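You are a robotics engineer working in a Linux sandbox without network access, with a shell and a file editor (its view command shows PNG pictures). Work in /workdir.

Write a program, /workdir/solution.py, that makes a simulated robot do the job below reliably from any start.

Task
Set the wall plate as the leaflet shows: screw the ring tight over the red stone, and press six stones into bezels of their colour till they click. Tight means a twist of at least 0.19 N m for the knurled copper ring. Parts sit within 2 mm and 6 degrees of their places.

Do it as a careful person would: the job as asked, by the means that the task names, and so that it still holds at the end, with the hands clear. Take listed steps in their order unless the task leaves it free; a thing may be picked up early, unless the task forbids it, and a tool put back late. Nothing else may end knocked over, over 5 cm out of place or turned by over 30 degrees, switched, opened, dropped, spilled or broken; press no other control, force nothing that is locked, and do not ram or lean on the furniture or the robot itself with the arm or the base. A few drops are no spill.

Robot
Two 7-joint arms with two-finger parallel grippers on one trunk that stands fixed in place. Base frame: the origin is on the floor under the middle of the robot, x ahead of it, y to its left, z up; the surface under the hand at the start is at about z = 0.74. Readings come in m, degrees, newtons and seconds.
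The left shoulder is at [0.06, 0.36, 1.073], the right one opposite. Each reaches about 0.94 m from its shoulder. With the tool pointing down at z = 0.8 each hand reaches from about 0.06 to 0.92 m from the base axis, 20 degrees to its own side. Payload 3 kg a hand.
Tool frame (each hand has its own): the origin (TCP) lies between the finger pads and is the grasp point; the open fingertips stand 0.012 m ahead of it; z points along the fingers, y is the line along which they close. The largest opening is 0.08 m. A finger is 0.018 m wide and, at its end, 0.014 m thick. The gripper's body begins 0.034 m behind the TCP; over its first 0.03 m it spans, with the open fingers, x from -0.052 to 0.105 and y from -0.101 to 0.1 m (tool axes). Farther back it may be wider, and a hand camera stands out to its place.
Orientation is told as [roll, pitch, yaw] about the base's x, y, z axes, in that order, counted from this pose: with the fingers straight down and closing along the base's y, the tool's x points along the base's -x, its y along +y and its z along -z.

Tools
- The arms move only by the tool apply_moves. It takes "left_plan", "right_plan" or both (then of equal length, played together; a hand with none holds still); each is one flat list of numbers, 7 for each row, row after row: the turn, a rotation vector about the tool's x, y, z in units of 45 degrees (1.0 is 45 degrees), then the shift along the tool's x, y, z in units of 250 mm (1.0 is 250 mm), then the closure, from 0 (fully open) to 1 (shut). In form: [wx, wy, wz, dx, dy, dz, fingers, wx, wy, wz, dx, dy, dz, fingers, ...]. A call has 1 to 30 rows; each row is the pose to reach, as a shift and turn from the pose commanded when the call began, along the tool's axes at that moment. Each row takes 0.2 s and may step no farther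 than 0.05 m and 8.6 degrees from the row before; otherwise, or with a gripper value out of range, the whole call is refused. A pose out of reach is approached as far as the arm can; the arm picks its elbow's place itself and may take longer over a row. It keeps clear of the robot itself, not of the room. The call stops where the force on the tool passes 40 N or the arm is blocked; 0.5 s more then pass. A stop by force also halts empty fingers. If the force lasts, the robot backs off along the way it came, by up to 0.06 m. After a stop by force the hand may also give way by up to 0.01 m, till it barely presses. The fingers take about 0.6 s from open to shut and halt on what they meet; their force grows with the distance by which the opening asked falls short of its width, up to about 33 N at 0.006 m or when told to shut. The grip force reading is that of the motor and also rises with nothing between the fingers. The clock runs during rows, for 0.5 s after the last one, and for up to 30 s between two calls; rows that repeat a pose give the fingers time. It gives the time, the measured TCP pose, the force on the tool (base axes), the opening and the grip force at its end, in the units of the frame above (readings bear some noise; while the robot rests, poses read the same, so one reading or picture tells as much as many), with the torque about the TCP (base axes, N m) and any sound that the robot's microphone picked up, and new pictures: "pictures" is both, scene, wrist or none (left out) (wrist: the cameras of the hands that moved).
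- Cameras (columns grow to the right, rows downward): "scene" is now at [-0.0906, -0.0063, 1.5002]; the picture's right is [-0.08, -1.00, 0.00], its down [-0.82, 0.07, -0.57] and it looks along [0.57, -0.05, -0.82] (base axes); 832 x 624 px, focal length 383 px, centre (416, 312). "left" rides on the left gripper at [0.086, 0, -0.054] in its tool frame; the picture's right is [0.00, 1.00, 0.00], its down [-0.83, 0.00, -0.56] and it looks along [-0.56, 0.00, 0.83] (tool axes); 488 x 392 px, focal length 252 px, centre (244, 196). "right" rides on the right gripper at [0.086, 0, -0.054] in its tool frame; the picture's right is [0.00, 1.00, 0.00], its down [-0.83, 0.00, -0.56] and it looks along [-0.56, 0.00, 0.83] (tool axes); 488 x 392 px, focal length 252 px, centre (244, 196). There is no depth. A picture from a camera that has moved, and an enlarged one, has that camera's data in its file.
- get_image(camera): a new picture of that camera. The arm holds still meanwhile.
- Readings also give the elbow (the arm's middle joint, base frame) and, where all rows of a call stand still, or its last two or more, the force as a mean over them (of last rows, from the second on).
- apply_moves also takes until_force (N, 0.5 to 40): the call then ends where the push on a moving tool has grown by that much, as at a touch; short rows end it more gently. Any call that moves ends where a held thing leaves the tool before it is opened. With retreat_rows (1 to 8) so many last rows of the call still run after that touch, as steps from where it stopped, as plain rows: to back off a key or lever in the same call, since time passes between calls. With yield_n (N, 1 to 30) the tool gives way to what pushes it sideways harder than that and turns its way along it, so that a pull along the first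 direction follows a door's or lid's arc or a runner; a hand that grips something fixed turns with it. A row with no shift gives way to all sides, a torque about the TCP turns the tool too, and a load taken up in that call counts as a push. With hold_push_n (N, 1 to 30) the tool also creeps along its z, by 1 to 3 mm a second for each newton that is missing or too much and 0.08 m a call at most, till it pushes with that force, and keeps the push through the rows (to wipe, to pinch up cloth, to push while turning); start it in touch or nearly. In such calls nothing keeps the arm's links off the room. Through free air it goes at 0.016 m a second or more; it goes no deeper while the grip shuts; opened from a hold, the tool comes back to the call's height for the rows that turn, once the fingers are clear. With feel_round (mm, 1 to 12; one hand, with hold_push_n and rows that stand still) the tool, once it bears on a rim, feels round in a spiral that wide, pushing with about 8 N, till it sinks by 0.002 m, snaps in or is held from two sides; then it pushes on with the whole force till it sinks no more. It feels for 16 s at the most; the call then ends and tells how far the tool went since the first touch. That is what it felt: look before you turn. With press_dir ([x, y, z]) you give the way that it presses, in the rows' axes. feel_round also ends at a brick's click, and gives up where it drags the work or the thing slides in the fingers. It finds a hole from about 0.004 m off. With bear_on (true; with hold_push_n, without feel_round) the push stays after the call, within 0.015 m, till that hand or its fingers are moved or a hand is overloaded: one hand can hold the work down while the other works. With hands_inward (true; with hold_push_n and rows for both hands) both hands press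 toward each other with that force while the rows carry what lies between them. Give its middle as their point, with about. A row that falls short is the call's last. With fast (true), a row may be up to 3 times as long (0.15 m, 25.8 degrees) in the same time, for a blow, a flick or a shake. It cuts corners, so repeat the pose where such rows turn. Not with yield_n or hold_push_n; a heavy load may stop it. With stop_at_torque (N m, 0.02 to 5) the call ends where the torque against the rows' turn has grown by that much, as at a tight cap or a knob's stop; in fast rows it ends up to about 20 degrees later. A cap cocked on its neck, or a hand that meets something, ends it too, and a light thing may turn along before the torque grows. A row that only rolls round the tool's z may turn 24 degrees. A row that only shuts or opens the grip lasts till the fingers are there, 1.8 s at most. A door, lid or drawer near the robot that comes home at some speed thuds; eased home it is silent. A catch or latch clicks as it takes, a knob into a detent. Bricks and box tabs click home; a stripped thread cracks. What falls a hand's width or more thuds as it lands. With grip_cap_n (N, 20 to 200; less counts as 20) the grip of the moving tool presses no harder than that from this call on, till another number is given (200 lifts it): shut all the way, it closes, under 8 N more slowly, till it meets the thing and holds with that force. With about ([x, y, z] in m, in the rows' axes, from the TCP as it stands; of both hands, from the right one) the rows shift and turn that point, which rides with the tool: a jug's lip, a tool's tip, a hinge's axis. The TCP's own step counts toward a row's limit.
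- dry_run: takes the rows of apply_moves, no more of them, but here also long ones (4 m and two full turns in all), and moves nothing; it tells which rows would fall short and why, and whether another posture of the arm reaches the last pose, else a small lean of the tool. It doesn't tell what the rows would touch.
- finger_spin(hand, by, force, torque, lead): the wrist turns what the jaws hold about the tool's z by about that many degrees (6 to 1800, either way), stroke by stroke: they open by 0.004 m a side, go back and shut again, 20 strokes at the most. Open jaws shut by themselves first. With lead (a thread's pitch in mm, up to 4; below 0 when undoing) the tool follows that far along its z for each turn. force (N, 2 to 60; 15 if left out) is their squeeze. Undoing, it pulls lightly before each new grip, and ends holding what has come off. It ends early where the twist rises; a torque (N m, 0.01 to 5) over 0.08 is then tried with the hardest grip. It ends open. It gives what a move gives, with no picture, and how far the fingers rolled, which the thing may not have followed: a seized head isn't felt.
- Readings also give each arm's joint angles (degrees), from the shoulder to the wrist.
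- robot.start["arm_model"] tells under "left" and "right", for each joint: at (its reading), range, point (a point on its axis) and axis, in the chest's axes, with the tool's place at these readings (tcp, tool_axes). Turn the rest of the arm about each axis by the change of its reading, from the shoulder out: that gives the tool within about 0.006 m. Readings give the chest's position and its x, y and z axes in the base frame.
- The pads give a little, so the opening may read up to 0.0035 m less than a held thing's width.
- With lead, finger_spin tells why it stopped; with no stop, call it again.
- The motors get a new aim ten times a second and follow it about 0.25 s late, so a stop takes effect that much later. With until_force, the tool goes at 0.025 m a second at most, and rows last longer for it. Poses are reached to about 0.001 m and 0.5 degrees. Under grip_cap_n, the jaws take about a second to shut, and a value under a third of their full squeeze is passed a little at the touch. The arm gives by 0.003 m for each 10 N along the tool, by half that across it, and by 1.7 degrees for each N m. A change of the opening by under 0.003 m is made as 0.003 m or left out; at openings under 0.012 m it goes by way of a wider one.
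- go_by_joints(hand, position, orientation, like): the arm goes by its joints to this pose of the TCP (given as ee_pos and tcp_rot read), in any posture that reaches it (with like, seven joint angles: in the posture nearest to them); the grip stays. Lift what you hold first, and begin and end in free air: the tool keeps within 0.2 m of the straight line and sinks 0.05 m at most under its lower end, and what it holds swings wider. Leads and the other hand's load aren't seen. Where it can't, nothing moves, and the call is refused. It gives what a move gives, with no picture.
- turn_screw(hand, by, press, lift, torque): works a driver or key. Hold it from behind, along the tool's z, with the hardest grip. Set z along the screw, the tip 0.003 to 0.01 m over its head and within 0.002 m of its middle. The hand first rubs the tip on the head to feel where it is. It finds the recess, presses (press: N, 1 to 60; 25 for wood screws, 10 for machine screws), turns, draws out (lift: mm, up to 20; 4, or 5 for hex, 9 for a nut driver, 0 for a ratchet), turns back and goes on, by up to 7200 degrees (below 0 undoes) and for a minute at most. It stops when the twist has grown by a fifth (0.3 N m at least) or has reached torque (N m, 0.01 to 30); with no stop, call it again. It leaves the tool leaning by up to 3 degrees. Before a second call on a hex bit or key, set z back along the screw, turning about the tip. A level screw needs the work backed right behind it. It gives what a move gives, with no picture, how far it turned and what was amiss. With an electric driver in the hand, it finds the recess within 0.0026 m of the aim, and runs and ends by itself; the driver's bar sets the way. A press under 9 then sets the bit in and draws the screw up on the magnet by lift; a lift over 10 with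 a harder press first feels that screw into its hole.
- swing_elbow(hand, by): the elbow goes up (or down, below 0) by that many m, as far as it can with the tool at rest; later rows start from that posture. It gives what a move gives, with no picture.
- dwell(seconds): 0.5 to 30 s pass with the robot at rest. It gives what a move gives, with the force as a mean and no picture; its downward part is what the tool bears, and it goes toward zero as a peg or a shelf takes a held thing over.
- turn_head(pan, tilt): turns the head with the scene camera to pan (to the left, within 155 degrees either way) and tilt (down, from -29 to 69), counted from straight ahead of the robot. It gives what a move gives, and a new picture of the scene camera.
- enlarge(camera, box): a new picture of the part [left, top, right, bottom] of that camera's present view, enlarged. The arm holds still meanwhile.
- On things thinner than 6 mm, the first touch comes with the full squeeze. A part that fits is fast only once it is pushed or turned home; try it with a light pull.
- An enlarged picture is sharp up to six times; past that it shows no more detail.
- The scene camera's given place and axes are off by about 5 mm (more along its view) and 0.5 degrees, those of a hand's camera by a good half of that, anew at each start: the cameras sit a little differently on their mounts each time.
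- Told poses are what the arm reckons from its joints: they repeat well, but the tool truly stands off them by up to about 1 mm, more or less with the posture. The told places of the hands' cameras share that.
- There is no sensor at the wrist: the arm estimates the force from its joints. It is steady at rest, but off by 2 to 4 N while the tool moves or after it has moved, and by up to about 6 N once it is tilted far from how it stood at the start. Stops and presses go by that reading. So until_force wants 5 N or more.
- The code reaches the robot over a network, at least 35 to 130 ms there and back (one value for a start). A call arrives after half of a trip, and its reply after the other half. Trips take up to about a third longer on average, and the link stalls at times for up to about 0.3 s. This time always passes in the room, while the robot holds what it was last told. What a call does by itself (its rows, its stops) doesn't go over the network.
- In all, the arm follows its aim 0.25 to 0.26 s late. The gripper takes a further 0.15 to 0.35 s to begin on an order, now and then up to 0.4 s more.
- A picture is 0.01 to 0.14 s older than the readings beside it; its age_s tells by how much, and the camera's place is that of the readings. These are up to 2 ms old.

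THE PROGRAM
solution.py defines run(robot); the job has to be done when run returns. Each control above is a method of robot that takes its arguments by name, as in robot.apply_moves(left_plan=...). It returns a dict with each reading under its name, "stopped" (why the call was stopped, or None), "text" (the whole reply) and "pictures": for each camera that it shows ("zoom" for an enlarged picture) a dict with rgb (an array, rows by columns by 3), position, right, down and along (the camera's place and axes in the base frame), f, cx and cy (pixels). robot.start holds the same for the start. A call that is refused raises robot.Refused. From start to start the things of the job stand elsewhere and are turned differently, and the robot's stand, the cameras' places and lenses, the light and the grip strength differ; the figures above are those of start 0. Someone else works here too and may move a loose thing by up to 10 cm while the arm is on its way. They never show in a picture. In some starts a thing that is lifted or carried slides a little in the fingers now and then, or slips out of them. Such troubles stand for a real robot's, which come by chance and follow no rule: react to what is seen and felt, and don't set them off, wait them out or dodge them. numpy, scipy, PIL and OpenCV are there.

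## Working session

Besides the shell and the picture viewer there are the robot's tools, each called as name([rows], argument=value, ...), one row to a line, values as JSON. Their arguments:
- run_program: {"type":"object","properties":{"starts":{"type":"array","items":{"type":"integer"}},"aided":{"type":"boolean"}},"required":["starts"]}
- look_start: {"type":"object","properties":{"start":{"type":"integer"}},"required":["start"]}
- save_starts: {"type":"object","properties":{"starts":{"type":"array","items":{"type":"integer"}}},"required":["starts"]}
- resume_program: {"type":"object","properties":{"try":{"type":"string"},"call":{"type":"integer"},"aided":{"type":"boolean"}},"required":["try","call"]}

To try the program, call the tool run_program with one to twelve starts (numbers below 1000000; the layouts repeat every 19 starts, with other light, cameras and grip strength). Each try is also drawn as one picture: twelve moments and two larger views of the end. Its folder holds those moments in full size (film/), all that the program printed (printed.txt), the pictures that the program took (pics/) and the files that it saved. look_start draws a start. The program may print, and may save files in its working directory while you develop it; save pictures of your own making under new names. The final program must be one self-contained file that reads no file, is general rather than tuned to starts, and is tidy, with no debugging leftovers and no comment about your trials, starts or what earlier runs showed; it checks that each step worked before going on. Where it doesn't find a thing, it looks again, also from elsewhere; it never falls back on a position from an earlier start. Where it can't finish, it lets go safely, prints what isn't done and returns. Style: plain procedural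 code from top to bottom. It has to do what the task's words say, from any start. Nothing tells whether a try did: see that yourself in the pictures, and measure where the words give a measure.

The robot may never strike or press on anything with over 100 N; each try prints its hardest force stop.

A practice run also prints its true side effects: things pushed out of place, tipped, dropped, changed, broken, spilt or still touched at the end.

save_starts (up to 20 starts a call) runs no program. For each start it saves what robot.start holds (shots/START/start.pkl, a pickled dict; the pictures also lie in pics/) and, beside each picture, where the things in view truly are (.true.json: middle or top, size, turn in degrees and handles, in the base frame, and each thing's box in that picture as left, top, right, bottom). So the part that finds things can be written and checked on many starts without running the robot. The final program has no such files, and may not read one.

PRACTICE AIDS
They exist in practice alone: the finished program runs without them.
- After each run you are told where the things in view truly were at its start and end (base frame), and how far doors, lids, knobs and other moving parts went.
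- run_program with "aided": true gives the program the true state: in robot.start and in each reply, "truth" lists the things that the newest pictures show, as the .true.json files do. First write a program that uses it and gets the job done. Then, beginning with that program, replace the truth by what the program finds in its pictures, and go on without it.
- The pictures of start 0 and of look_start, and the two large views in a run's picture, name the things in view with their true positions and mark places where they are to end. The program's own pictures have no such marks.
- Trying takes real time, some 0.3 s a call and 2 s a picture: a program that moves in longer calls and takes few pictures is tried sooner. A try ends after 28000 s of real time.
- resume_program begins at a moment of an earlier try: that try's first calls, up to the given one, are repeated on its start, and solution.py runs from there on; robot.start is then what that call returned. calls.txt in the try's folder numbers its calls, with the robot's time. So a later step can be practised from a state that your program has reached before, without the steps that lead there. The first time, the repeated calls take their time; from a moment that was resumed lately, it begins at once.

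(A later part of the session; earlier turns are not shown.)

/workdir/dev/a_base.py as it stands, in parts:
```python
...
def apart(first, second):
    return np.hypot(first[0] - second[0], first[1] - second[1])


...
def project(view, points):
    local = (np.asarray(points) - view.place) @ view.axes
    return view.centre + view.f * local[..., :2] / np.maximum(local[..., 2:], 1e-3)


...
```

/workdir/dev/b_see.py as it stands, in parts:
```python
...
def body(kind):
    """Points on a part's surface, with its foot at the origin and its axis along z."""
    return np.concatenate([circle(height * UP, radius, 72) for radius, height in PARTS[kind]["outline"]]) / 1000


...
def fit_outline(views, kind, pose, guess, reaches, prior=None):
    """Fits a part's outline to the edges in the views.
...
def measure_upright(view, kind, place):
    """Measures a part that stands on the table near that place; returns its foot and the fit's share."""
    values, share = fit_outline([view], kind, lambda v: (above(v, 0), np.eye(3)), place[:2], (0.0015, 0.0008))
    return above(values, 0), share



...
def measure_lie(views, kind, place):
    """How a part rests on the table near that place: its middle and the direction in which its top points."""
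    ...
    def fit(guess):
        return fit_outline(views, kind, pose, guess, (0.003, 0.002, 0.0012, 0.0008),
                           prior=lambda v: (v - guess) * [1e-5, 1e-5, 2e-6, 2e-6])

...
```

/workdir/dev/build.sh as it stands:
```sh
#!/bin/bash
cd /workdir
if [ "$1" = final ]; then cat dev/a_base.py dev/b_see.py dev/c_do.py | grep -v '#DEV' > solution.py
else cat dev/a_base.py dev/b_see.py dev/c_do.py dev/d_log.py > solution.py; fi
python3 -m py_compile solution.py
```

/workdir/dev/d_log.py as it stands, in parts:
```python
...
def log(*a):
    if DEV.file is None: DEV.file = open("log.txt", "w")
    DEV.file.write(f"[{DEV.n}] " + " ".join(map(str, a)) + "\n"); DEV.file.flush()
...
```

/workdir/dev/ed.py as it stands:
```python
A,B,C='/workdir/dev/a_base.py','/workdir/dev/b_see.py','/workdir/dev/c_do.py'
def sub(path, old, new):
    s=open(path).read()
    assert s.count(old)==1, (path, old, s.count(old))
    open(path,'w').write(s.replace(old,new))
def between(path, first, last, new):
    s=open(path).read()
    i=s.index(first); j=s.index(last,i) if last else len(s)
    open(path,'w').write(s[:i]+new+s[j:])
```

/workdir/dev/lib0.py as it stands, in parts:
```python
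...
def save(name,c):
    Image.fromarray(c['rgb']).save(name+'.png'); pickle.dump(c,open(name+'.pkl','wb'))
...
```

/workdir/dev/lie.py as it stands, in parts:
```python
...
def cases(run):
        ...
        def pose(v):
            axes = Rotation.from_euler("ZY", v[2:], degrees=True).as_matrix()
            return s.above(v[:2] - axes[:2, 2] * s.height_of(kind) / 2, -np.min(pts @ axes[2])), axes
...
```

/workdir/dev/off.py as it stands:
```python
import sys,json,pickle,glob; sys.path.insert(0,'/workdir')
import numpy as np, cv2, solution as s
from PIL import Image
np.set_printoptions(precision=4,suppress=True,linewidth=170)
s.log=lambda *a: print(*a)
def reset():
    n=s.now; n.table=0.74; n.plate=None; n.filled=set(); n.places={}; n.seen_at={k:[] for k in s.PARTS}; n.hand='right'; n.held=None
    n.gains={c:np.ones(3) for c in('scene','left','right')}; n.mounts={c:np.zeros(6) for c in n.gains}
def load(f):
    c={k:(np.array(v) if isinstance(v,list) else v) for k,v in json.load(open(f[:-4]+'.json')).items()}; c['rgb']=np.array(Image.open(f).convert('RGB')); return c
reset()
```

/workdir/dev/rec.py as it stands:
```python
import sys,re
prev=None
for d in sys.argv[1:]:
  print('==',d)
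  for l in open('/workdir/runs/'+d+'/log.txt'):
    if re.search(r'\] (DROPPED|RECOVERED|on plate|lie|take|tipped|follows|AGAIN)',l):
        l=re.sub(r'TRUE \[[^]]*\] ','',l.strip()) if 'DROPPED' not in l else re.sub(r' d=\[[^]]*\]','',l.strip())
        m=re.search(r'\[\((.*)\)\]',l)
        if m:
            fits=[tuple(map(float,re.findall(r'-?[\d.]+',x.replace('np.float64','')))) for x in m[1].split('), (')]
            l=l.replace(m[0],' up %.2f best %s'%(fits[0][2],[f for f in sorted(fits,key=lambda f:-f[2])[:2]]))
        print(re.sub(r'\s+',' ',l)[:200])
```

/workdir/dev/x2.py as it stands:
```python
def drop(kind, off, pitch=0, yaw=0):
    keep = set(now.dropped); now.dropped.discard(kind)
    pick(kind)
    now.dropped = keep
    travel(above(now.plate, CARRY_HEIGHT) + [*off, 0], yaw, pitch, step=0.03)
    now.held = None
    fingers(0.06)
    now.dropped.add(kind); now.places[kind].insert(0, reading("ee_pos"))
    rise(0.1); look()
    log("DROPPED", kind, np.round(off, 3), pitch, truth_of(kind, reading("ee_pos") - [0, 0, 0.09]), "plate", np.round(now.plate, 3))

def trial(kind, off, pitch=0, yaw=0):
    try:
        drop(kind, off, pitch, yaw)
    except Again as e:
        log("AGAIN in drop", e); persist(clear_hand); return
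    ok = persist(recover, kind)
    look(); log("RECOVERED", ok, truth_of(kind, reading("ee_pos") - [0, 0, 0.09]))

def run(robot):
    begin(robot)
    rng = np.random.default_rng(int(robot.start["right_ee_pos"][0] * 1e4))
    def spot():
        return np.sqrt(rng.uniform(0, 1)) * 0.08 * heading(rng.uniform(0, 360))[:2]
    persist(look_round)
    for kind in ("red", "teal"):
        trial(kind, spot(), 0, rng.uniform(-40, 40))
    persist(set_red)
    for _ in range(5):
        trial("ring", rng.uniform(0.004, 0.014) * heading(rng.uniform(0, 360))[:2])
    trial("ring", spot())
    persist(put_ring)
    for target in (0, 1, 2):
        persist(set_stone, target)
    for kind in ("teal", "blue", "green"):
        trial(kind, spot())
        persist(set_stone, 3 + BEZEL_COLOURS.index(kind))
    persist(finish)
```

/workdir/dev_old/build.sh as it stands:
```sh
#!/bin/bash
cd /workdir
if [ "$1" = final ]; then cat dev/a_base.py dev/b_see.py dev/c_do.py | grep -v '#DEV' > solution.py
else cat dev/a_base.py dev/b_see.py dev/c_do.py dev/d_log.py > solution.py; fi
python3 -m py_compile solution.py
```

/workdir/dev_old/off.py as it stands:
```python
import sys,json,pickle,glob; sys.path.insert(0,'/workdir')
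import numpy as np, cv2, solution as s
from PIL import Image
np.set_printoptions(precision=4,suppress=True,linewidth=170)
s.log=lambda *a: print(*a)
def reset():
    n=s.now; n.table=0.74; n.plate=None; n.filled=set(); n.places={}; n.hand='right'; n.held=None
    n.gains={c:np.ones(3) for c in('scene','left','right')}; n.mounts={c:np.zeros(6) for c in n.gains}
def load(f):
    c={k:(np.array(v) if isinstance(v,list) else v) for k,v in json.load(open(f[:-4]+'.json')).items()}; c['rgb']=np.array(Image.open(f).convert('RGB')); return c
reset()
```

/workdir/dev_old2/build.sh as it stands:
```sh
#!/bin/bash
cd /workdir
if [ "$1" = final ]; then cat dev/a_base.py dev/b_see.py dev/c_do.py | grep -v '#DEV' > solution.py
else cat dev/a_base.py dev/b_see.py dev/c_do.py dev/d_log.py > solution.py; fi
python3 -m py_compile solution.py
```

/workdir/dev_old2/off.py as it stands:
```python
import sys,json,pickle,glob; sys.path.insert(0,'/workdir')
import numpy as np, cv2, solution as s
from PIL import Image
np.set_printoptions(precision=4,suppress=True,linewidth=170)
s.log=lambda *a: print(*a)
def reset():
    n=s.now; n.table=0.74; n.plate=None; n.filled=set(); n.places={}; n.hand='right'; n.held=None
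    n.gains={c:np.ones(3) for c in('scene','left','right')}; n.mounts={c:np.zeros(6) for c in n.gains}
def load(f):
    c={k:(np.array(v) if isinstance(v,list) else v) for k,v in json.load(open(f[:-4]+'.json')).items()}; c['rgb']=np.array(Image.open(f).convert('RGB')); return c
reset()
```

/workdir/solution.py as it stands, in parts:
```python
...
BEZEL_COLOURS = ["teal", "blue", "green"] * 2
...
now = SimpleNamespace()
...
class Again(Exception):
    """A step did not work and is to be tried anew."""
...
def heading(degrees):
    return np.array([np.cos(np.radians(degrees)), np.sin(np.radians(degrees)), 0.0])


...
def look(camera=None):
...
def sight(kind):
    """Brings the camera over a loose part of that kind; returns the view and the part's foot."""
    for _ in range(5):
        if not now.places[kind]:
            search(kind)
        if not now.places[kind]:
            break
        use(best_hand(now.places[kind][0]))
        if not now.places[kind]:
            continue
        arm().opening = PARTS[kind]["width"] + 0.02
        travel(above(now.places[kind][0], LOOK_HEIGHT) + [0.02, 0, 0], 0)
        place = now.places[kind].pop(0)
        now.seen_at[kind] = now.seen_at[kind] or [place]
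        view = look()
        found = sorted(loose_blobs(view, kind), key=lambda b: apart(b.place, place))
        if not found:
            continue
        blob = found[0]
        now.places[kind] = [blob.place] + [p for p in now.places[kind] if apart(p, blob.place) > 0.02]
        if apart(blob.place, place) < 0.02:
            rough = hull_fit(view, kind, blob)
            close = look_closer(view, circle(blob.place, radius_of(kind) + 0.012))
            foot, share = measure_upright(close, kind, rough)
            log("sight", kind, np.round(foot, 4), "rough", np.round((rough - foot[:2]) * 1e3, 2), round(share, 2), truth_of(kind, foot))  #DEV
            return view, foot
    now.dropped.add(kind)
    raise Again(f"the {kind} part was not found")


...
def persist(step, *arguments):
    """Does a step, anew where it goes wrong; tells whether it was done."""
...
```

```bash
cd /workdir && grep -E "\] (calibrate|table)" runs/017_start16/log.txt runs/017_start3/log.txt | cut -c1-200; grep "] sight" runs/017_start16/log.txt | sed -E 's/TRUE \[[^]]*\] //' | sed -n '1,40p' | awk 'NR%3==0' | cut -c1-130; cat > dev/t.py <<'E'
from lie import *
s.truth_of=lambda *a:''
ims=[]
for kind,tr,tilt,ty,views in cases('017_start16'):
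    if tilt==0:
        r=[s.measure_upright(v,kind,tr) for v in views]
        print(kind,tr[:2],[(np.round((f[:2]-tr[:2])*1e3,1).tolist(),round(sh,2)) for f,sh in r])
        if kind=='teal' and len(ims)==3 or kind=='red' and not ims: 
            for v,(f,sh) in zip(views,r):
                im=v.picture['rgb'].copy(); cv2.polylines(im,[cv2.convexHull((s.project(v,f+s.body(kind))*16-8).astype(np.int32))],True,(255,255,0),1,cv2.LINE_AA,4); ims.append(im)
Image.fromarray(np.vstack([np.hstack(ims[i:i+3]) for i in (0,3)])).resize((1098,588)).save('/workdir/v/lie.png')
E
python3 dev/t.py
```

```text
runs/017_start16/log.txt:[20] calibrate [-1.2  -1.74  3.39] [ 0.02  0.2  -0.77] [0.4807, 0.0018, 87.9866] [5, 6, 6, 6] [0.17 0.5  1.33]
runs/017_start16/log.txt:[26] table 0.7396621566712729
runs/017_start16/log.txt:[1458] calibrate [ 0.97 -2.26  5.52] [-0.58  0.07  0.33] [0.4684, -0.0058, 82.7475] [2, 2, 2, 2] [0.11 0.27 0.53]
runs/017_start3/log.txt:[20] calibrate [0.   0.31 4.84] [-0.03  0.14  0.1 ] [0.4853, -0.0205, 90.0379] [4, 6, 5, 6] [0.07 0.23 0.74]
runs/017_start3/log.txt:[26] table 0.7399483921901162
[79] sight red [0.4731 0.1202 0.7397] rough [-0.65 -0.01] 0.33 d=[-2.1, -1.2, 13.3] yaw -30.0 tilt 108
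[164] sight teal [ 0.3007 -0.1609  0.7397] rough [1.   0.23] 0.96 d=[0.3, -0.1, 9.3] yaw -134.0 tilt 0
[218] sight ring [0.3325 0.0672 0.7397] rough [ 0.42 -0.12] 0.6 d=[1.5, -0.2, 6.3] yaw 176.0 tilt 0
[338] sight ring [0.29   0.0191 0.7397] rough [ 0.41 -0.09] 0.65 d=[1.0, -0.1, 6.3] yaw -173.0 tilt 0
[560] sight ring [2.800e-01 4.000e-04 7.397e-01] rough [0.48 0.01] 0.57 d=[1.0, 0.6, 6.3] yaw -154.0 tilt 0
[650] sight teal [ 0.5594 -0.113   0.7397] rough [0.55 0.32] 0.96 d=[1.6, -0.0, 9.3] yaw 25.0 tilt 0
[746] sight teal [ 0.3301 -0.1108  0.7397] rough [-0.43 -0.06] 0.54 d=[-0.1, -0.2, 9.3] yaw 3.0 tilt 93
[851] sight teal [ 0.5617 -0.114   0.7397] rough [0.62 0.15] 0.97 d=[1.3, 0.0, 9.3] yaw -71.0 tilt 0
[913] sight green [ 0.3519 -0.0513  0.7397] rough [1.06 0.05] 0.96 d=[1.1, 0.3, 9.3] yaw 153.0 tilt 0
[1364] sight blue [ 0.5819 -0.0983  0.7397] rough [-0.2   0.18] 0.93 d=[1.1, 0.3, 9.3] yaw 143.0 tilt 0
[1425] sight green [ 0.3716 -0.1452  0.7397] rough [1.06 0.01] 0.97 d=[1.4, 0.2, 9.3] yaw -32.0 tilt 0
red [ 0.404 -0.128] [([-0.8, -0.3], np.float64(0.79)), ([-1.6, -1.1], np.float64(0.93)), ([-1.5, -0.2], np.float64(0.96))]
teal [ 0.301 -0.161] [([0.2, 0.4], np.float64(0.99)), ([-0.5, -0.1], np.float64(1.0)), ([-0.4, 0.3], np.float64(0.99))]
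red [ 0.404 -0.128] [([-0.9, 0.0], np.float64(0.88)), ([-1.7, -0.8], np.float64(0.92)), ([-1.5, -0.2], np.float64(0.93))]
teal [ 0.301 -0.161] [([0.2, 0.6], np.float64(0.99)), ([-0.6, -0.5], np.float64(1.0)), ([-0.4, 0.1], np.float64(0.97))]
teal [ 0.561 -0.113] [([-0.9, 0.7], np.float64(0.99)), ([-1.8, -1.0], np.float64(0.68)), ([-1.9, 0.1], np.float64(0.97))]
teal [ 0.561 -0.116] [([-0.9, 0.5], np.float64(1.0)), ([-1.9, -0.9], np.float64(0.56)), ([-1.9, 0.0], np.float64(1.0))]
teal [ 0.561 -0.114] [([-1.1, 0.5], np.float64(0.99)), ([-0.5, -0.3], np.float64(0.4)), ([-2.0, 0.1], np.float64(0.96))]
teal [ 0.563 -0.114] [([-0.8, 0.7], np.float64(0.97)), ([-1.4, -1.0], np.float64(1.0)), ([-1.4, 0.2], np.float64(0.96))]
blue [ 0.583 -0.098] [([-0.3, 0.1], np.float64(1.0)), ([-1.2, -0.8], np.float64(0.94)), ([-1.1, -0.3], np.float64(1.0))]
blue [ 0.583 -0.098] [([-0.4, 0.4], np.float64(0.97)), ([-1.0, -0.9], np.float64(0.99)), ([-1.3, -0.2], np.float64(0.99))]
green [ 0.56  -0.128] [([-0.1, 0.6], np.float64(0.96)), ([-1.1, -0.4], np.float64(0.94)), ([-0.7, 0.3], np.float64(0.99))]
green [ 0.56  -0.128] [([-0.3, 0.7], np.float64(0.94)), ([-0.9, -0.5], np.float64(0.99)), ([-0.9, 0.3], np.float64(0.99))]
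```

View /workdir/v/lie.png

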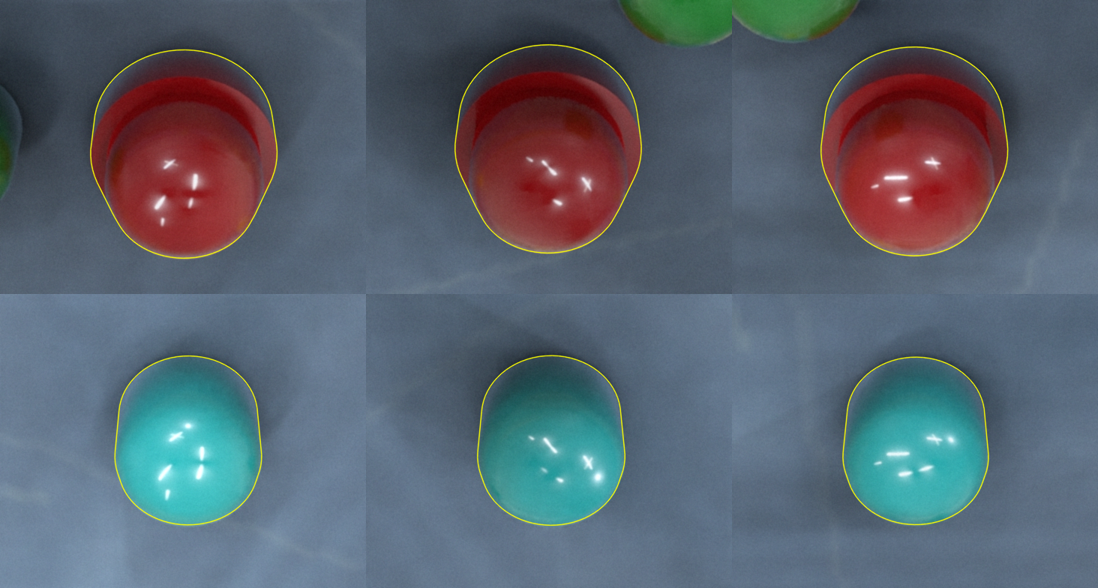

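```bash
cd /workdir && cat > dev/t.py <<'E'
from ed import *
between(B,'''    def fit(guess):''','''    log("lie"''','''    def fit(guess):
        values = fit_outline(views, kind, pose, guess, (0.003, 0.002, 0.0015),
                             prior=lambda v: (v - guess) * [1e-5, 1e-5, 2e-6, 2e-6])[0]
        singly = [fit_outline([view], kind, lambda v: pose(np.append(v, values[2:])), values[:2], (0.0015, 0.0008))
                  for view in views]
        return values, np.mean([share - 80 * apart(shifted, values) for shifted, share in singly])

    lies = [(0, 0), (0, 180)] + [(turn, 95) for turn in range(0, 360, 45)]
    fits = [fit([*place[:2], *lie]) for lie in lies]
    values = max(fits, key=lambda found: found[1])[0]
''')
E
python3 dev/t.py; dev/build.sh && cat > dev/t.py <<'E'
from lie import *
import time
s.truth_of=lambda *a:''
for run in ('016_start2','017_start3','017_start16'):
  o=[]
  try:
    for kind,tr,tilt,ty,views in cases(run):
        rec={}
        s.log=lambda *a: rec.update(a=a); t=time.time()
        m,top=s.measure_lie(views,kind,tr+np.random.uniform(-.002,.002,3))
        f=rec['a'][3]; best=max(f,key=lambda x:x[2])
        other=max([x[2] for x in f if abs(abs(x[1])-abs(best[1]))>40 or (60<best[1]<130 and abs((x[0]-best[0]+180)%360-180)>35)] or [0])
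        o.append(f"{kind[0]}{tilt}:{best[1]} {best[2]:.2f}/{other:.2f}")
  except AssertionError as e: print(e)
  print(run,' | '.join(o),time.time()-t)
E
python3 dev/t.py
```

```text
016_start2 r108:110 0.94/0.47 | r108:105 0.91/0.51 | r0:1 0.89/0.46 | r0:-1 0.91/0.39 | t0:0 0.99/0.62 | b93:92 0.96/0.60 | b93:93 0.98/0.62 | b0:0 0.97/0.58 | r0:0 0.94/0.45 | t0:0 0.98/0.52 | b0:-1 0.97/0.57 | t93:93 0.97/0.64 | t0:-1 0.99/0.64 | b93:94 0.95/0.63 | b93:93 0.96/0.60 | b168:191 0.93/0.75 | b93:92 0.98/0.68 | g93:92 0.92/0.64 | g90:86 0.87/0.65 | g168:190 0.96/0.68 | g168:191 0.96/0.70 | g168:189 0.93/0.71 | g168:190 0.95/0.66 1.5034608840942383
017_start3 r180:180 0.83/0.51 | r108:104 0.83/0.43 | r37:108 0.48/0.44 | r0:-1 0.91/0.43 | t0:1 0.99/0.59 | r0:2 0.92/0.44 1.6943185329437256
017_start16 r108:107 0.91/0.55 | r108:110 0.79/0.48 | r0:0 0.87/0.53 | t0:0 0.95/0.63 | r0:0 0.88/0.58 | t0:0 0.95/0.62 | t93:90 0.85/0.61 | t0:0 0.93/0.69 | t93:90 0.94/0.64 | t0:0 0.93/0.62 | t93:90 0.89/0.60 | t0:0 0.93/0.60 | t93:90 0.91/0.65 | t0:0 0.90/0.61 | b0:0 0.94/0.65 | b0:0 0.92/0.62 | g0:0 0.92/0.63 | g0:0 0.93/0.62 1.762641191482544
```

```bash
cd /workdir && cat > dev/t.py <<'E'
from ed import *
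sub(C,'''            return view, foot
''','''            if share < 0.72 and kind != "ring" and kind not in now.dropped:
                now.dropped.add(kind)
                raise Again(f"the {kind} stone may have fallen over")
            return view, foot
''')
s=open('/workdir/dev/x2.py').read()
s=s[:s.index('    for kind in ("red", "teal")')]+'''    trial("red", spot(), 0, rng.uniform(-40, 40))
    persist(set_red)
    for _ in range(4):
        trial("ring", rng.uniform(0.007, 0.013) * heading(rng.uniform(0, 360))[:2])
    if persist(put_ring) and persist(screw_ring):
        for target in (0, 3, 1, 4, 2, 5):
            trial(BEZEL_COLOURS[target], spot())
            if not persist(set_stone, target): break
    persist(finish)
'''
s=s.replace('keep = set(now.dropped); now.dropped.discard(kind)','now.dropped.discard(kind)').replace('    now.dropped = keep\n','').replace('''    look(); log("RECOVERED"''','''    if ok: now.dropped.discard(kind)
    look(); log("RECOVERED"''')
open('/workdir/dev/x2.py','w').write(s)
E
python3 dev/t.py; dev/build.sh && cat dev/x2.py >> solution.py && python3 -m py_compile solution.py
```

```text
(no output)
```

run_program(starts=[3,16,10], aided=true)

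```text
start 3: the program ran to its end; ended at 375 s after 279 calls; force stops 0; side effects: none; picture: runs/018_start3/film.png
truly, at the start (base frame, m): engraved wall plate middle [0.485, -0.02, 0.748], turned -90.0 degrees; large red stone middle [0.362, 0.122, 0.752], turned 83.0 degrees; teal stone middle [0.339, 0.075, 0.749], turned -38.0 degrees; blue stone middle [0.532, -0.178, 0.749], turned -70.0 degrees; green stone middle [0.38, 0.047, 0.749], turned 1.0 degrees; teal stone middle [0.559, -0.131, 0.749], turned 1.0 degrees; blue stone middle [0.283, -0.05, 0.749], turned 93.0 degrees; green stone middle [0.411, -0.128, 0.749], turned -13.0 degrees; knurled copper ring middle [0.32, -0.11, 0.746], turned 75.0 degrees; yellow stone middle [0.485, -0.155, 0.749], turned -90.0 degrees; polish flask middle [0.625, -0.317, 0.787], turned -90.0 degrees; rouge stick middle [0.625, -0.397, 0.775], turned -90.0 degrees; round brass pill case middle [0.61, 0.24, 0.749], turned -90.0 degrees; wall plate leaflet middle [0.736, -0.015, 0.873], turned -92.0 degrees; brown mailer right back ear middle [0.46, 0.343, 0.741], turned to 0.0 degrees (shut 90.0, open 0.0); white stone middle [0.555, 0.115, 0.749], turned -90.0 degrees
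truly, at the end (base frame, m): engraved wall plate middle [0.485, -0.023, 0.748], turned -86.0 degrees; large red stone middle [0.485, -0.023, 0.759], turned 64.0 degrees; teal stone middle [0.339, 0.075, 0.749], turned -38.0 degrees; blue stone middle [0.532, -0.178, 0.749], turned -70.0 degrees; green stone middle [0.38, 0.047, 0.749], turned 1.0 degrees; teal stone middle [0.559, -0.131, 0.749], turned 1.0 degrees; blue stone middle [0.283, -0.05, 0.749], turned 93.0 degrees; green stone middle [0.411, -0.128, 0.749], turned -13.0 degrees; knurled copper ring middle [0.319, -0.144, 0.761], turned 48.0 degrees; brown mailer left outer wall middle [0.38, 0.559, 0.741], turned to -0.0 degrees (shut 90.0, open 0.0); brown mailer left wall top middle [0.38, 0.593, 0.741], turned to -0.0 degrees (shut 90.0, open 0.0); polishing caddy middle [0.42, -0.447, 0.758], turned -90.0 degrees; brown mailer left inner wall middle [0.38, 0.626, 0.741], turned to -0.0 degrees (shut 90.0, open 0.0); brown mailer front wall middle [0.298, 0.445, 0.741], turned to 0.0 degrees (shut 90.0, open 0.0); brown mailer middle [0.38, 0.445, 0.741], turned -90.0 degrees; brown mailer left back ear middle [0.46, 0.548, 0.741], turned to 0.0 degrees (shut 90.0, open 0.0)
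truly, parts that move: brown mailer right back ear turns from 90 (shut) to 0 (open) degrees: 0 at the start, 0 to 0 on the way, 0 at the end; brown mailer right inner wall turns from 90 (shut) to 0 (open) degrees: -0 at the start, -0 to -0 on the way, -0 at the end; brown mailer left front ear turns from 90 (shut) to 0 (open) degrees: -0 at the start, -0 to -0 on the way, -0 at the end; brown mailer left outer wall turns from 90 (shut) to 0 (open) degrees: -0 at the start, -0 to -0 on the way, -0 at the end; brown mailer left wall top turns from 90 (shut) to 0 (open) degrees: -0 at the start, -0 to -0 on the way, -0 at the end; brown mailer left inner wall turns from 90 (shut) to 0 (open) degrees: -0 at the start, -0 to -0 on the way, -0 at the end; brown mailer front wall turns from 90 (shut) to 0 (open) degrees: 0 at the start, 0 to 0 on the way, 0 at the end; brown mailer left back ear turns from 90 (shut) to 0 (open) degrees: 0 at the start, 0 to 0 on the way, 0 at the end
Trouble: the ring part slipped out.
Trouble: the ring part has moved.
Trouble: the ring part has moved.
Trouble: the ring part has moved.
Trouble: the ring part has moved.
Trouble: the ring part has moved.
Trouble: the ring part has moved.
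Trouble: the ring part has moved.
Trouble: the ring part has moved.
Trouble: the ring part has moved.
Trouble: the ring part has moved.

start 16: the program ran to its end; ended at 1536 s after 1121 calls; force stops 0; side effects: none; picture: runs/018_start16/film.png
truly, at the start (base frame, m): engraved wall plate middle [0.481, 0.001, 0.748], turned -93.0 degrees; large red stone middle [0.499, 0.117, 0.752], turned 101.0 degrees; teal stone middle [0.341, 0.123, 0.749], turned 66.0 degrees; blue stone middle [0.543, 0.173, 0.749], turned -168.0 degrees; green stone middle [0.373, -0.145, 0.749], turned -32.0 degrees; teal stone middle [0.293, 0.144, 0.749], turned -64.0 degrees; blue stone middle [0.383, 0.181, 0.749], turned 110.0 degrees; green stone middle [0.353, -0.051, 0.749], turned 153.0 degrees; knurled copper ring middle [0.334, 0.067, 0.746], turned 176.0 degrees; yellow stone middle [0.485, -0.155, 0.749], turned -90.0 degrees; brown mailer right lid wing middle [0.542, 0.351, 0.741], turned to 0.0 degrees (shut 90.0, open 0.0); polish flask middle [0.625, -0.317, 0.787], turned -90.0 degrees; round brass pill case middle [0.61, 0.24, 0.749], turned -90.0 degrees; brown mailer right back ear middle [0.46, 0.343, 0.741], turned to 0.0 degrees (shut 90.0, open 0.0); brown mailer lid middle [0.542, 0.445, 0.741], turned to -0.0 degrees (shut 90.0, open 0.0); brown mailer right wall top middle [0.38, 0.297, 0.741], turned to -0.0 degrees (shut 90.0, open 0.0)
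truly, at the end (base frame, m): engraved wall plate middle [0.484, 0.004, 0.748], turned -95.0 degrees; large red stone middle [0.484, 0.004, 0.759], turned 22.0 degrees; teal stone middle [0.479, -0.048, 0.756], turned 166.0 degrees; blue stone middle [0.441, 0.034, 0.756], turned -89.0 degrees; green stone middle [0.437, -0.018, 0.756], turned 113.0 degrees; teal stone middle [0.488, 0.056, 0.756], turned 127.0 degrees; blue stone middle [0.526, -0.026, 0.756], turned -122.0 degrees; green stone middle [0.531, 0.026, 0.756], turned 156.0 degrees; knurled copper ring middle [0.484, 0.004, 0.753], turned -10.0 degrees; brown mailer left outer wall middle [0.38, 0.559, 0.741], turned to -0.0 degrees (shut 90.0, open 0.0); brown mailer left wall top middle [0.38, 0.593, 0.741], turned to -0.0 degrees (shut 90.0, open 0.0); polishing caddy middle [0.42, -0.447, 0.758], turned -90.0 degrees; brown mailer left inner wall middle [0.38, 0.626, 0.741], turned to -0.0 degrees (shut 90.0, open 0.0); brown mailer front wall middle [0.298, 0.445, 0.741], turned to 0.0 degrees (shut 90.0, open 0.0); brown mailer middle [0.38, 0.445, 0.741], turned -90.0 degrees; brown mailer left back ear middle [0.46, 0.548, 0.741], turned to 0.0 degrees (shut 90.0, open 0.0)
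truly, parts that move: brown mailer right lid wing turns from 90 (shut) to 0 (open) degrees: 0 at the start, 0 to 0 on the way, 0 at the end; brown mailer right back ear turns from 90 (shut) to 0 (open) degrees: 0 at the start, 0 to 0 on the way, 0 at the end; brown mailer lid turns from 90 (shut) to 0 (open) degrees: -0 at the start, -0 to -0 on the way, -0 at the end; brown mailer right wall top turns from 90 (shut) to 0 (open) degrees: -0 at the start, -0 to -0 on the way, -0 at the end; brown mailer right outer wall turns from 90 (shut) to 0 (open) degrees: -0 at the start, -0 to -0 on the way, -0 at the end; brown mailer right inner wall turns from 90 (shut) to 0 (open) degrees: -0 at the start, -0 to -0 on the way, -0 at the end; brown mailer left front ear turns from 90 (shut) to 0 (open) degrees: -0 at the start, -0 to -0 on the way, -0 at the end; brown mailer left outer wall turns from 90 (shut) to 0 (open) degrees: -0 at the start, -0 to -0 on the way, -0 at the end
Trouble: the ring part binds on the plate.
Trouble: the hand did not get where it was sent.

start 10: the program ran to its end; ended at 621 s after 501 calls; force stops 0; side effects: sp ring is still touched; picture: runs/018_start10/film.png
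truly, at the start (base frame, m): engraved wall plate middle [0.462, -0.036, 0.748], turned 178.0 degrees; large red stone middle [0.365, -0.191, 0.752], turned -5.0 degrees; teal stone middle [0.466, -0.191, 0.749], turned 80.0 degrees; blue stone middle [0.422, 0.084, 0.749], turned 0.0 degrees; green stone middle [0.343, 0.109, 0.749], turned -10.0 degrees; teal stone middle [0.296, 0.113, 0.749], turned -138.0 degrees; blue stone middle [0.309, -0.023, 0.749], turned 25.0 degrees; green stone middle [0.473, 0.076, 0.749], turned 57.0 degrees; knurled copper ring middle [0.54, 0.167, 0.746], turned -89.0 degrees; polish flask middle [0.625, -0.317, 0.787], turned -90.0 degrees; white stone middle [0.555, 0.115, 0.749], turned -90.0 degrees; round brass pill case middle [0.61, 0.24, 0.749], turned -90.0 degrees; rouge stick middle [0.625, -0.397, 0.775], turned -90.0 degrees; wall plate leaflet middle [0.714, -0.02, 0.873], turned -90.0 degrees; brown mailer right lid wing middle [0.542, 0.351, 0.741], turned to 0.0 degrees (shut 90.0, open 0.0); brown mailer right inner wall middle [0.38, 0.264, 0.741], turned to -0.0 degrees (shut 90.0, open 0.0)
truly, at the end (base frame, m): engraved wall plate middle [0.461, -0.042, 0.748], turned 171.0 degrees; large red stone middle [0.431, -0.185, 0.753], turned -86.0 degrees; teal stone middle [0.47, -0.229, 0.749], turned 118.0 degrees; blue stone middle [0.422, 0.084, 0.749], turned 0.0 degrees; green stone middle [0.343, 0.109, 0.749], turned -10.0 degrees; teal stone middle [0.296, 0.113, 0.749], turned -138.0 degrees; blue stone middle [0.309, -0.023, 0.749], turned 25.0 degrees; green stone middle [0.473, 0.076, 0.749], turned 57.0 degrees; knurled copper ring middle [0.32, -0.561, 1.034], turned 3.0 degrees; brown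 mailer left outer wall middle [0.38, 0.559, 0.741], turned to -0.0 degrees (shut 90.0, open 0.0); brown mailer left wall top middle [0.38, 0.593, 0.741], turned to -0.0 degrees (shut 90.0, open 0.0); brown mailer left inner wall middle [0.38, 0.626, 0.741], turned to -0.0 degrees (shut 90.0, open 0.0); polishing caddy middle [0.42, -0.447, 0.758], turned -90.0 degrees; brown mailer front wall middle [0.298, 0.445, 0.741], turned to 0.0 degrees (shut 90.0, open 0.0); brown mailer middle [0.38, 0.445, 0.741], turned -90.0 degrees; brown mailer left back ear middle [0.46, 0.548, 0.741], turned to 0.0 degrees (shut 90.0, open 0.0)
truly, parts that move: brown mailer right lid wing turns from 90 (shut) to 0 (open) degrees: 0 at the start, 0 to 0 on the way, 0 at the end; brown mailer right inner wall turns from 90 (shut) to 0 (open) degrees: -0 at the start, -0 to -0 on the way, -0 at the end; brown mailer right wall top turns from 90 (shut) to 0 (open) degrees: -0 at the start, -0 to -0 on the way, -0 at the end; brown mailer left front ear turns from 90 (shut) to 0 (open) degrees: -0 at the start, -0 to -0 on the way, -0 at the end; brown mailer left outer wall turns from 90 (shut) to 0 (open) degrees: -0 at the start, -0 to -0 on the way, -0 at the end; brown mailer left wall top turns from 90 (shut) to 0 (open) degrees: -0 at the start, -0 to -0 on the way, -0 at the end; brown mailer left inner wall turns from 90 (shut) to 0 (open) degrees: -0 at the start, -0 to -0 on the way, -0 at the end; brown mailer front wall turns from 90 (shut) to 0 (open) degrees: 0 at the start, 0 to 0 on the way, 0 at the end
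Trouble: the ring part slipped out.
Trouble: the ring part binds on the plate.
Trouble: the ring part slipped out.
Trouble: the ring part was not found.
Trouble: the ring part was not found.
Trouble: the ring part was not found.
Trouble: the ring part was not found.
Trouble: the ring part was not found.
Trouble: the ring part was not found.
Trouble: the ring part was not found.
Trouble: the ring part was not found.
Trouble: the ring part was not found.
Trouble: the ring part was not found.
```

```bash
cd /workdir && F='s/ plate \[[^]]*\]$//; s/up (0.[89]|1.0).*best.*d=/UP d=/'; python3 dev/rec.py 018_start3 | sed -E "$F" | grep -A7 "DROPPED ring" | tail -12 | cut -c1-140; python3 dev/rec.py 018_start10 | sed -E "$F" | sed -n '/DROPPED ring/,$p' | head -30| cut -c1-140; grep -B3 "slipped" runs/018_start10/log.txt runs/018_start3/log.txt | grep " \. t=" | tail -n 30 | grep -i "left the\|stopped" | sed -E 's/ e=\[[^]]*\]//; s/Tz=[^ ]* //' | cut -c18-200; grep -B1 "did not get" runs/018_start16/log.txt | cut -c1-250; python3 dev/rec.py 018_start16 | grep -E "DROPPED|follows|tipped" | sed -E 's/ plate \[[^]]*\]$//; s/TRUE \[[^]]*\]//; s/d=.*//' | cut -d' ' -f2- | tr '\n' ';' | cut -c1-1300
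```

```text
[124] on plate ring [ 0.4831 -0.0243 0.7596] 0.71 d=[-1.1, 0.3, 3.4] yaw 98.0 tilt 31
[133] take [ 0.0001 0.0004 -0.0004] 60 0.0419
[136] follows 21.2 8.6 787 d=[5.9, 13.7, 0.9] yaw -90.0 tilt 0
[145] RECOVERED True d=[3.1, 2.0, 40.7] yaw 95.0 tilt 0
[159] DROPPED ring [0.01 0.006] 0 TRUE [0.491, -0.025, 0.763] yaw 159.0 tilt 32
[167] on plate ring [ 0.4909 -0.0251 0.7579] 0.75 d=[0.1, 0.1, 5.1] yaw 159.0 tilt 32
[176] take [-0.0011 0.0018 0.0005] 50 0.0403
[179] follows 24.5 16.1 848 d=[4.5, 10.9, 0.9] yaw -86.0 tilt 0
[184] AGAIN the ring part slipped out
[196] on plate ring [ 0.4818 -0.0234 0.7597] 0.12 d=[-162.8, -120.6, 1.3] yaw 48.0 tilt 90
[197] RECOVERED True d=[-167.6, -121.1, -58.9] yaw 48.0 tilt 90
[205] AGAIN in drop the ring part has moved
[95] DROPPED ring [ 0.006 -0.005] 0 TRUE [0.465, -0.038, 0.763] yaw -70.0 tilt 22
[103] on plate ring [ 0.4643 -0.0376 0.7604] 0.72 d=[0.7, -0.4, 2.6] yaw -70.0 tilt 22
[112] take [0.0002 0.0001 0.0005] -10 0.0415
[115] follows 27.5 12.4 812 d=[4.7, -2.6, 0.5] yaw 178.0 tilt 0
[124] RECOVERED True d=[-0.7, 0.5, 40.9] yaw -67.0 tilt 0
[138] DROPPED ring [0.007 0.008] 0 TRUE [0.465, -0.033, 0.763] yaw -40.0 tilt 30
[146] on plate ring [ 0.4647 -0.0332 0.7594] 0.73 d=[0.3, 0.2, 3.6] yaw -40.0 tilt 30
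[155] take [-0.0008 -0.0005 -0.0005] 0 0.0408
[157] AGAIN the ring part slipped out
[169] on plate ring [ 0.4628 -0.0306 0.759 ] 0.72 d=[-0.8, 0.6, 6.0] yaw -33.0 tilt 40
[178] take [-0.0002 -0.0001 -0.0003] 40 0.041
[181] follows 5.9 22.8 800 d=[5.7, -2.5, 15.5] yaw 175.0 tilt 1
[185] AGAIN the ring part binds on the plate
[194] on plate ring [ 0.462 -0.0325 0.7588] 0.73 d=[0.0, 0.5, 4.2] yaw -40.0 tilt 30
[203] take [-0.0009 -0.0004 0.0006] 0 0.0408
[205] AGAIN the ring part slipped out
[214] on plate ring [0.5085 0.0401 0.7563] 0.17 d=[-48.5, -83.1, 136.7] yaw 3.0 tilt 92
[215] RECOVERED True d=[-0.7, -0.7, 72.4] yaw 3.0 tilt 92
[247] AGAIN in drop the ring part was not found
[261] AGAIN in drop the ring part was not found
[269] on plate ring [ 0.5095 -0.0019 0.7563] 0.17 d=[-49.5, -41.1, 137.7] yaw 3.0 tilt 92
[283] AGAIN the ring part was not found
[291] on plate ring [0.5097 0.0386 0.7563] 0.17 d=[-49.7, -82.6, 137.7] yaw 3.0 tilt 92
[305] AGAIN the ring part was not found
[313] on plate ring [0.5103 0.0383 0.7563] 0.17 d=[-50.3, -81.3, 137.7] yaw 3.0 tilt 92
[327] AGAIN the ring part was not found
[335] on plate ring [ 0.5351 -0.0065 0.7563] 0.16 d=[-75.1, -36.5, 137.7] yaw 3.0 tilt 92
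[349] AGAIN the ring part was not found
[357] on plate ring [0.5245 0.0114 0.7563] 0.16 d=[-64.5, -54.4, 137.7] yaw 3.0 tilt 92
[371] AGAIN the ring part was not found
log.txt-[157]   . t=200.4 r n=4 p=[0.4637, -0.0351, 0.7801] r=[0.1, 0.2, 0.0] F=[0.2, -1.5, 1.0] o=0.0205 g=26.6   stopped in row 4 (right hand): the held thing left the tool; the com
log.txt-[205]   . t=270.9 r n=5 p=[0.463, -0.0304, 0.7924] r=[0.9, -0.4, 0.1] F=[0.6, 2.3, -0.4] o=0.0147 g=26.6   stopped in row 5 (right hand): the held thing left the tool; the com
og.txt-[184]   . t=250.1 r n=17 p=[0.3024, -0.1717, 0.758] r=[-0.2, 0.0, 50.2] F=[-0.1, -0.6, -0.4] o=0.0269 g=0.1 {'until_force': 6}  stopped in row 17 (right hand): the force on the
[616]   . t=848.9 r n=7 p=[0.3004, -0.1587, 0.9307] r=[0.2, -19.9, 12.1] F=[-1.1, 3.1, 0.4] Tz=-0.36 o=0.0322 g=0.0 e=[-0.23, -0.22, 1.03]   
[616] AGAIN the hand did not get where it was sent
DROPPED red [-0.002 0.068] 0  yaw 24.0 tilt 0;DROPPED ring [-0.008 0.001] 0  yaw 143.0 tilt 31;follows 34.4 16.5 391 ;DROPPED ring [-0.01 0.005] 0  yaw -160.0 tilt 0;follows 29.2 15.9 737 ;DROPPED ring [-0.007 0.001] 0  yaw -98.0 tilt 21;follows 32.9 18.9 477 ;DROPPED ring [-0.007 0.005] 0  yaw -52.0 tilt 31;follows 37.9 40.7 440 ;follows 29.9 12.8 483 ;DROPPED teal [ 0.013 -0.038] 0  yaw 166.0 tilt 0;follows 26.4 13.2 395 ;tipped at [ 0.3909 -0.1004 0.7556];tipped at [ 0.3306 -0.1011 0.7568];DROPPED blue [0.042 0.04 ] 0  yaw 101.0 tilt 90;follows 26.1 11.9 587 ;tipped at [0.35 0.0401 0.7564];DROPPED blue [0.047 0.036] 0  yaw -122.0 tilt 0;tipped at [ 0.3909 -0.1007 0.7579];DROPPED green [-0.046 -0.015] 0  yaw -92.0 tilt 80;follows 39.7 14.4 165 ;tipped at [ 0.3501 -0.0599 0.7568];DROPPED green [-0.007 0.013] 0  yaw 48.0 tilt 90;follows 26.7 9.0 338 ;tipped at [ 0.3503 -0.0701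 0.7568];
```

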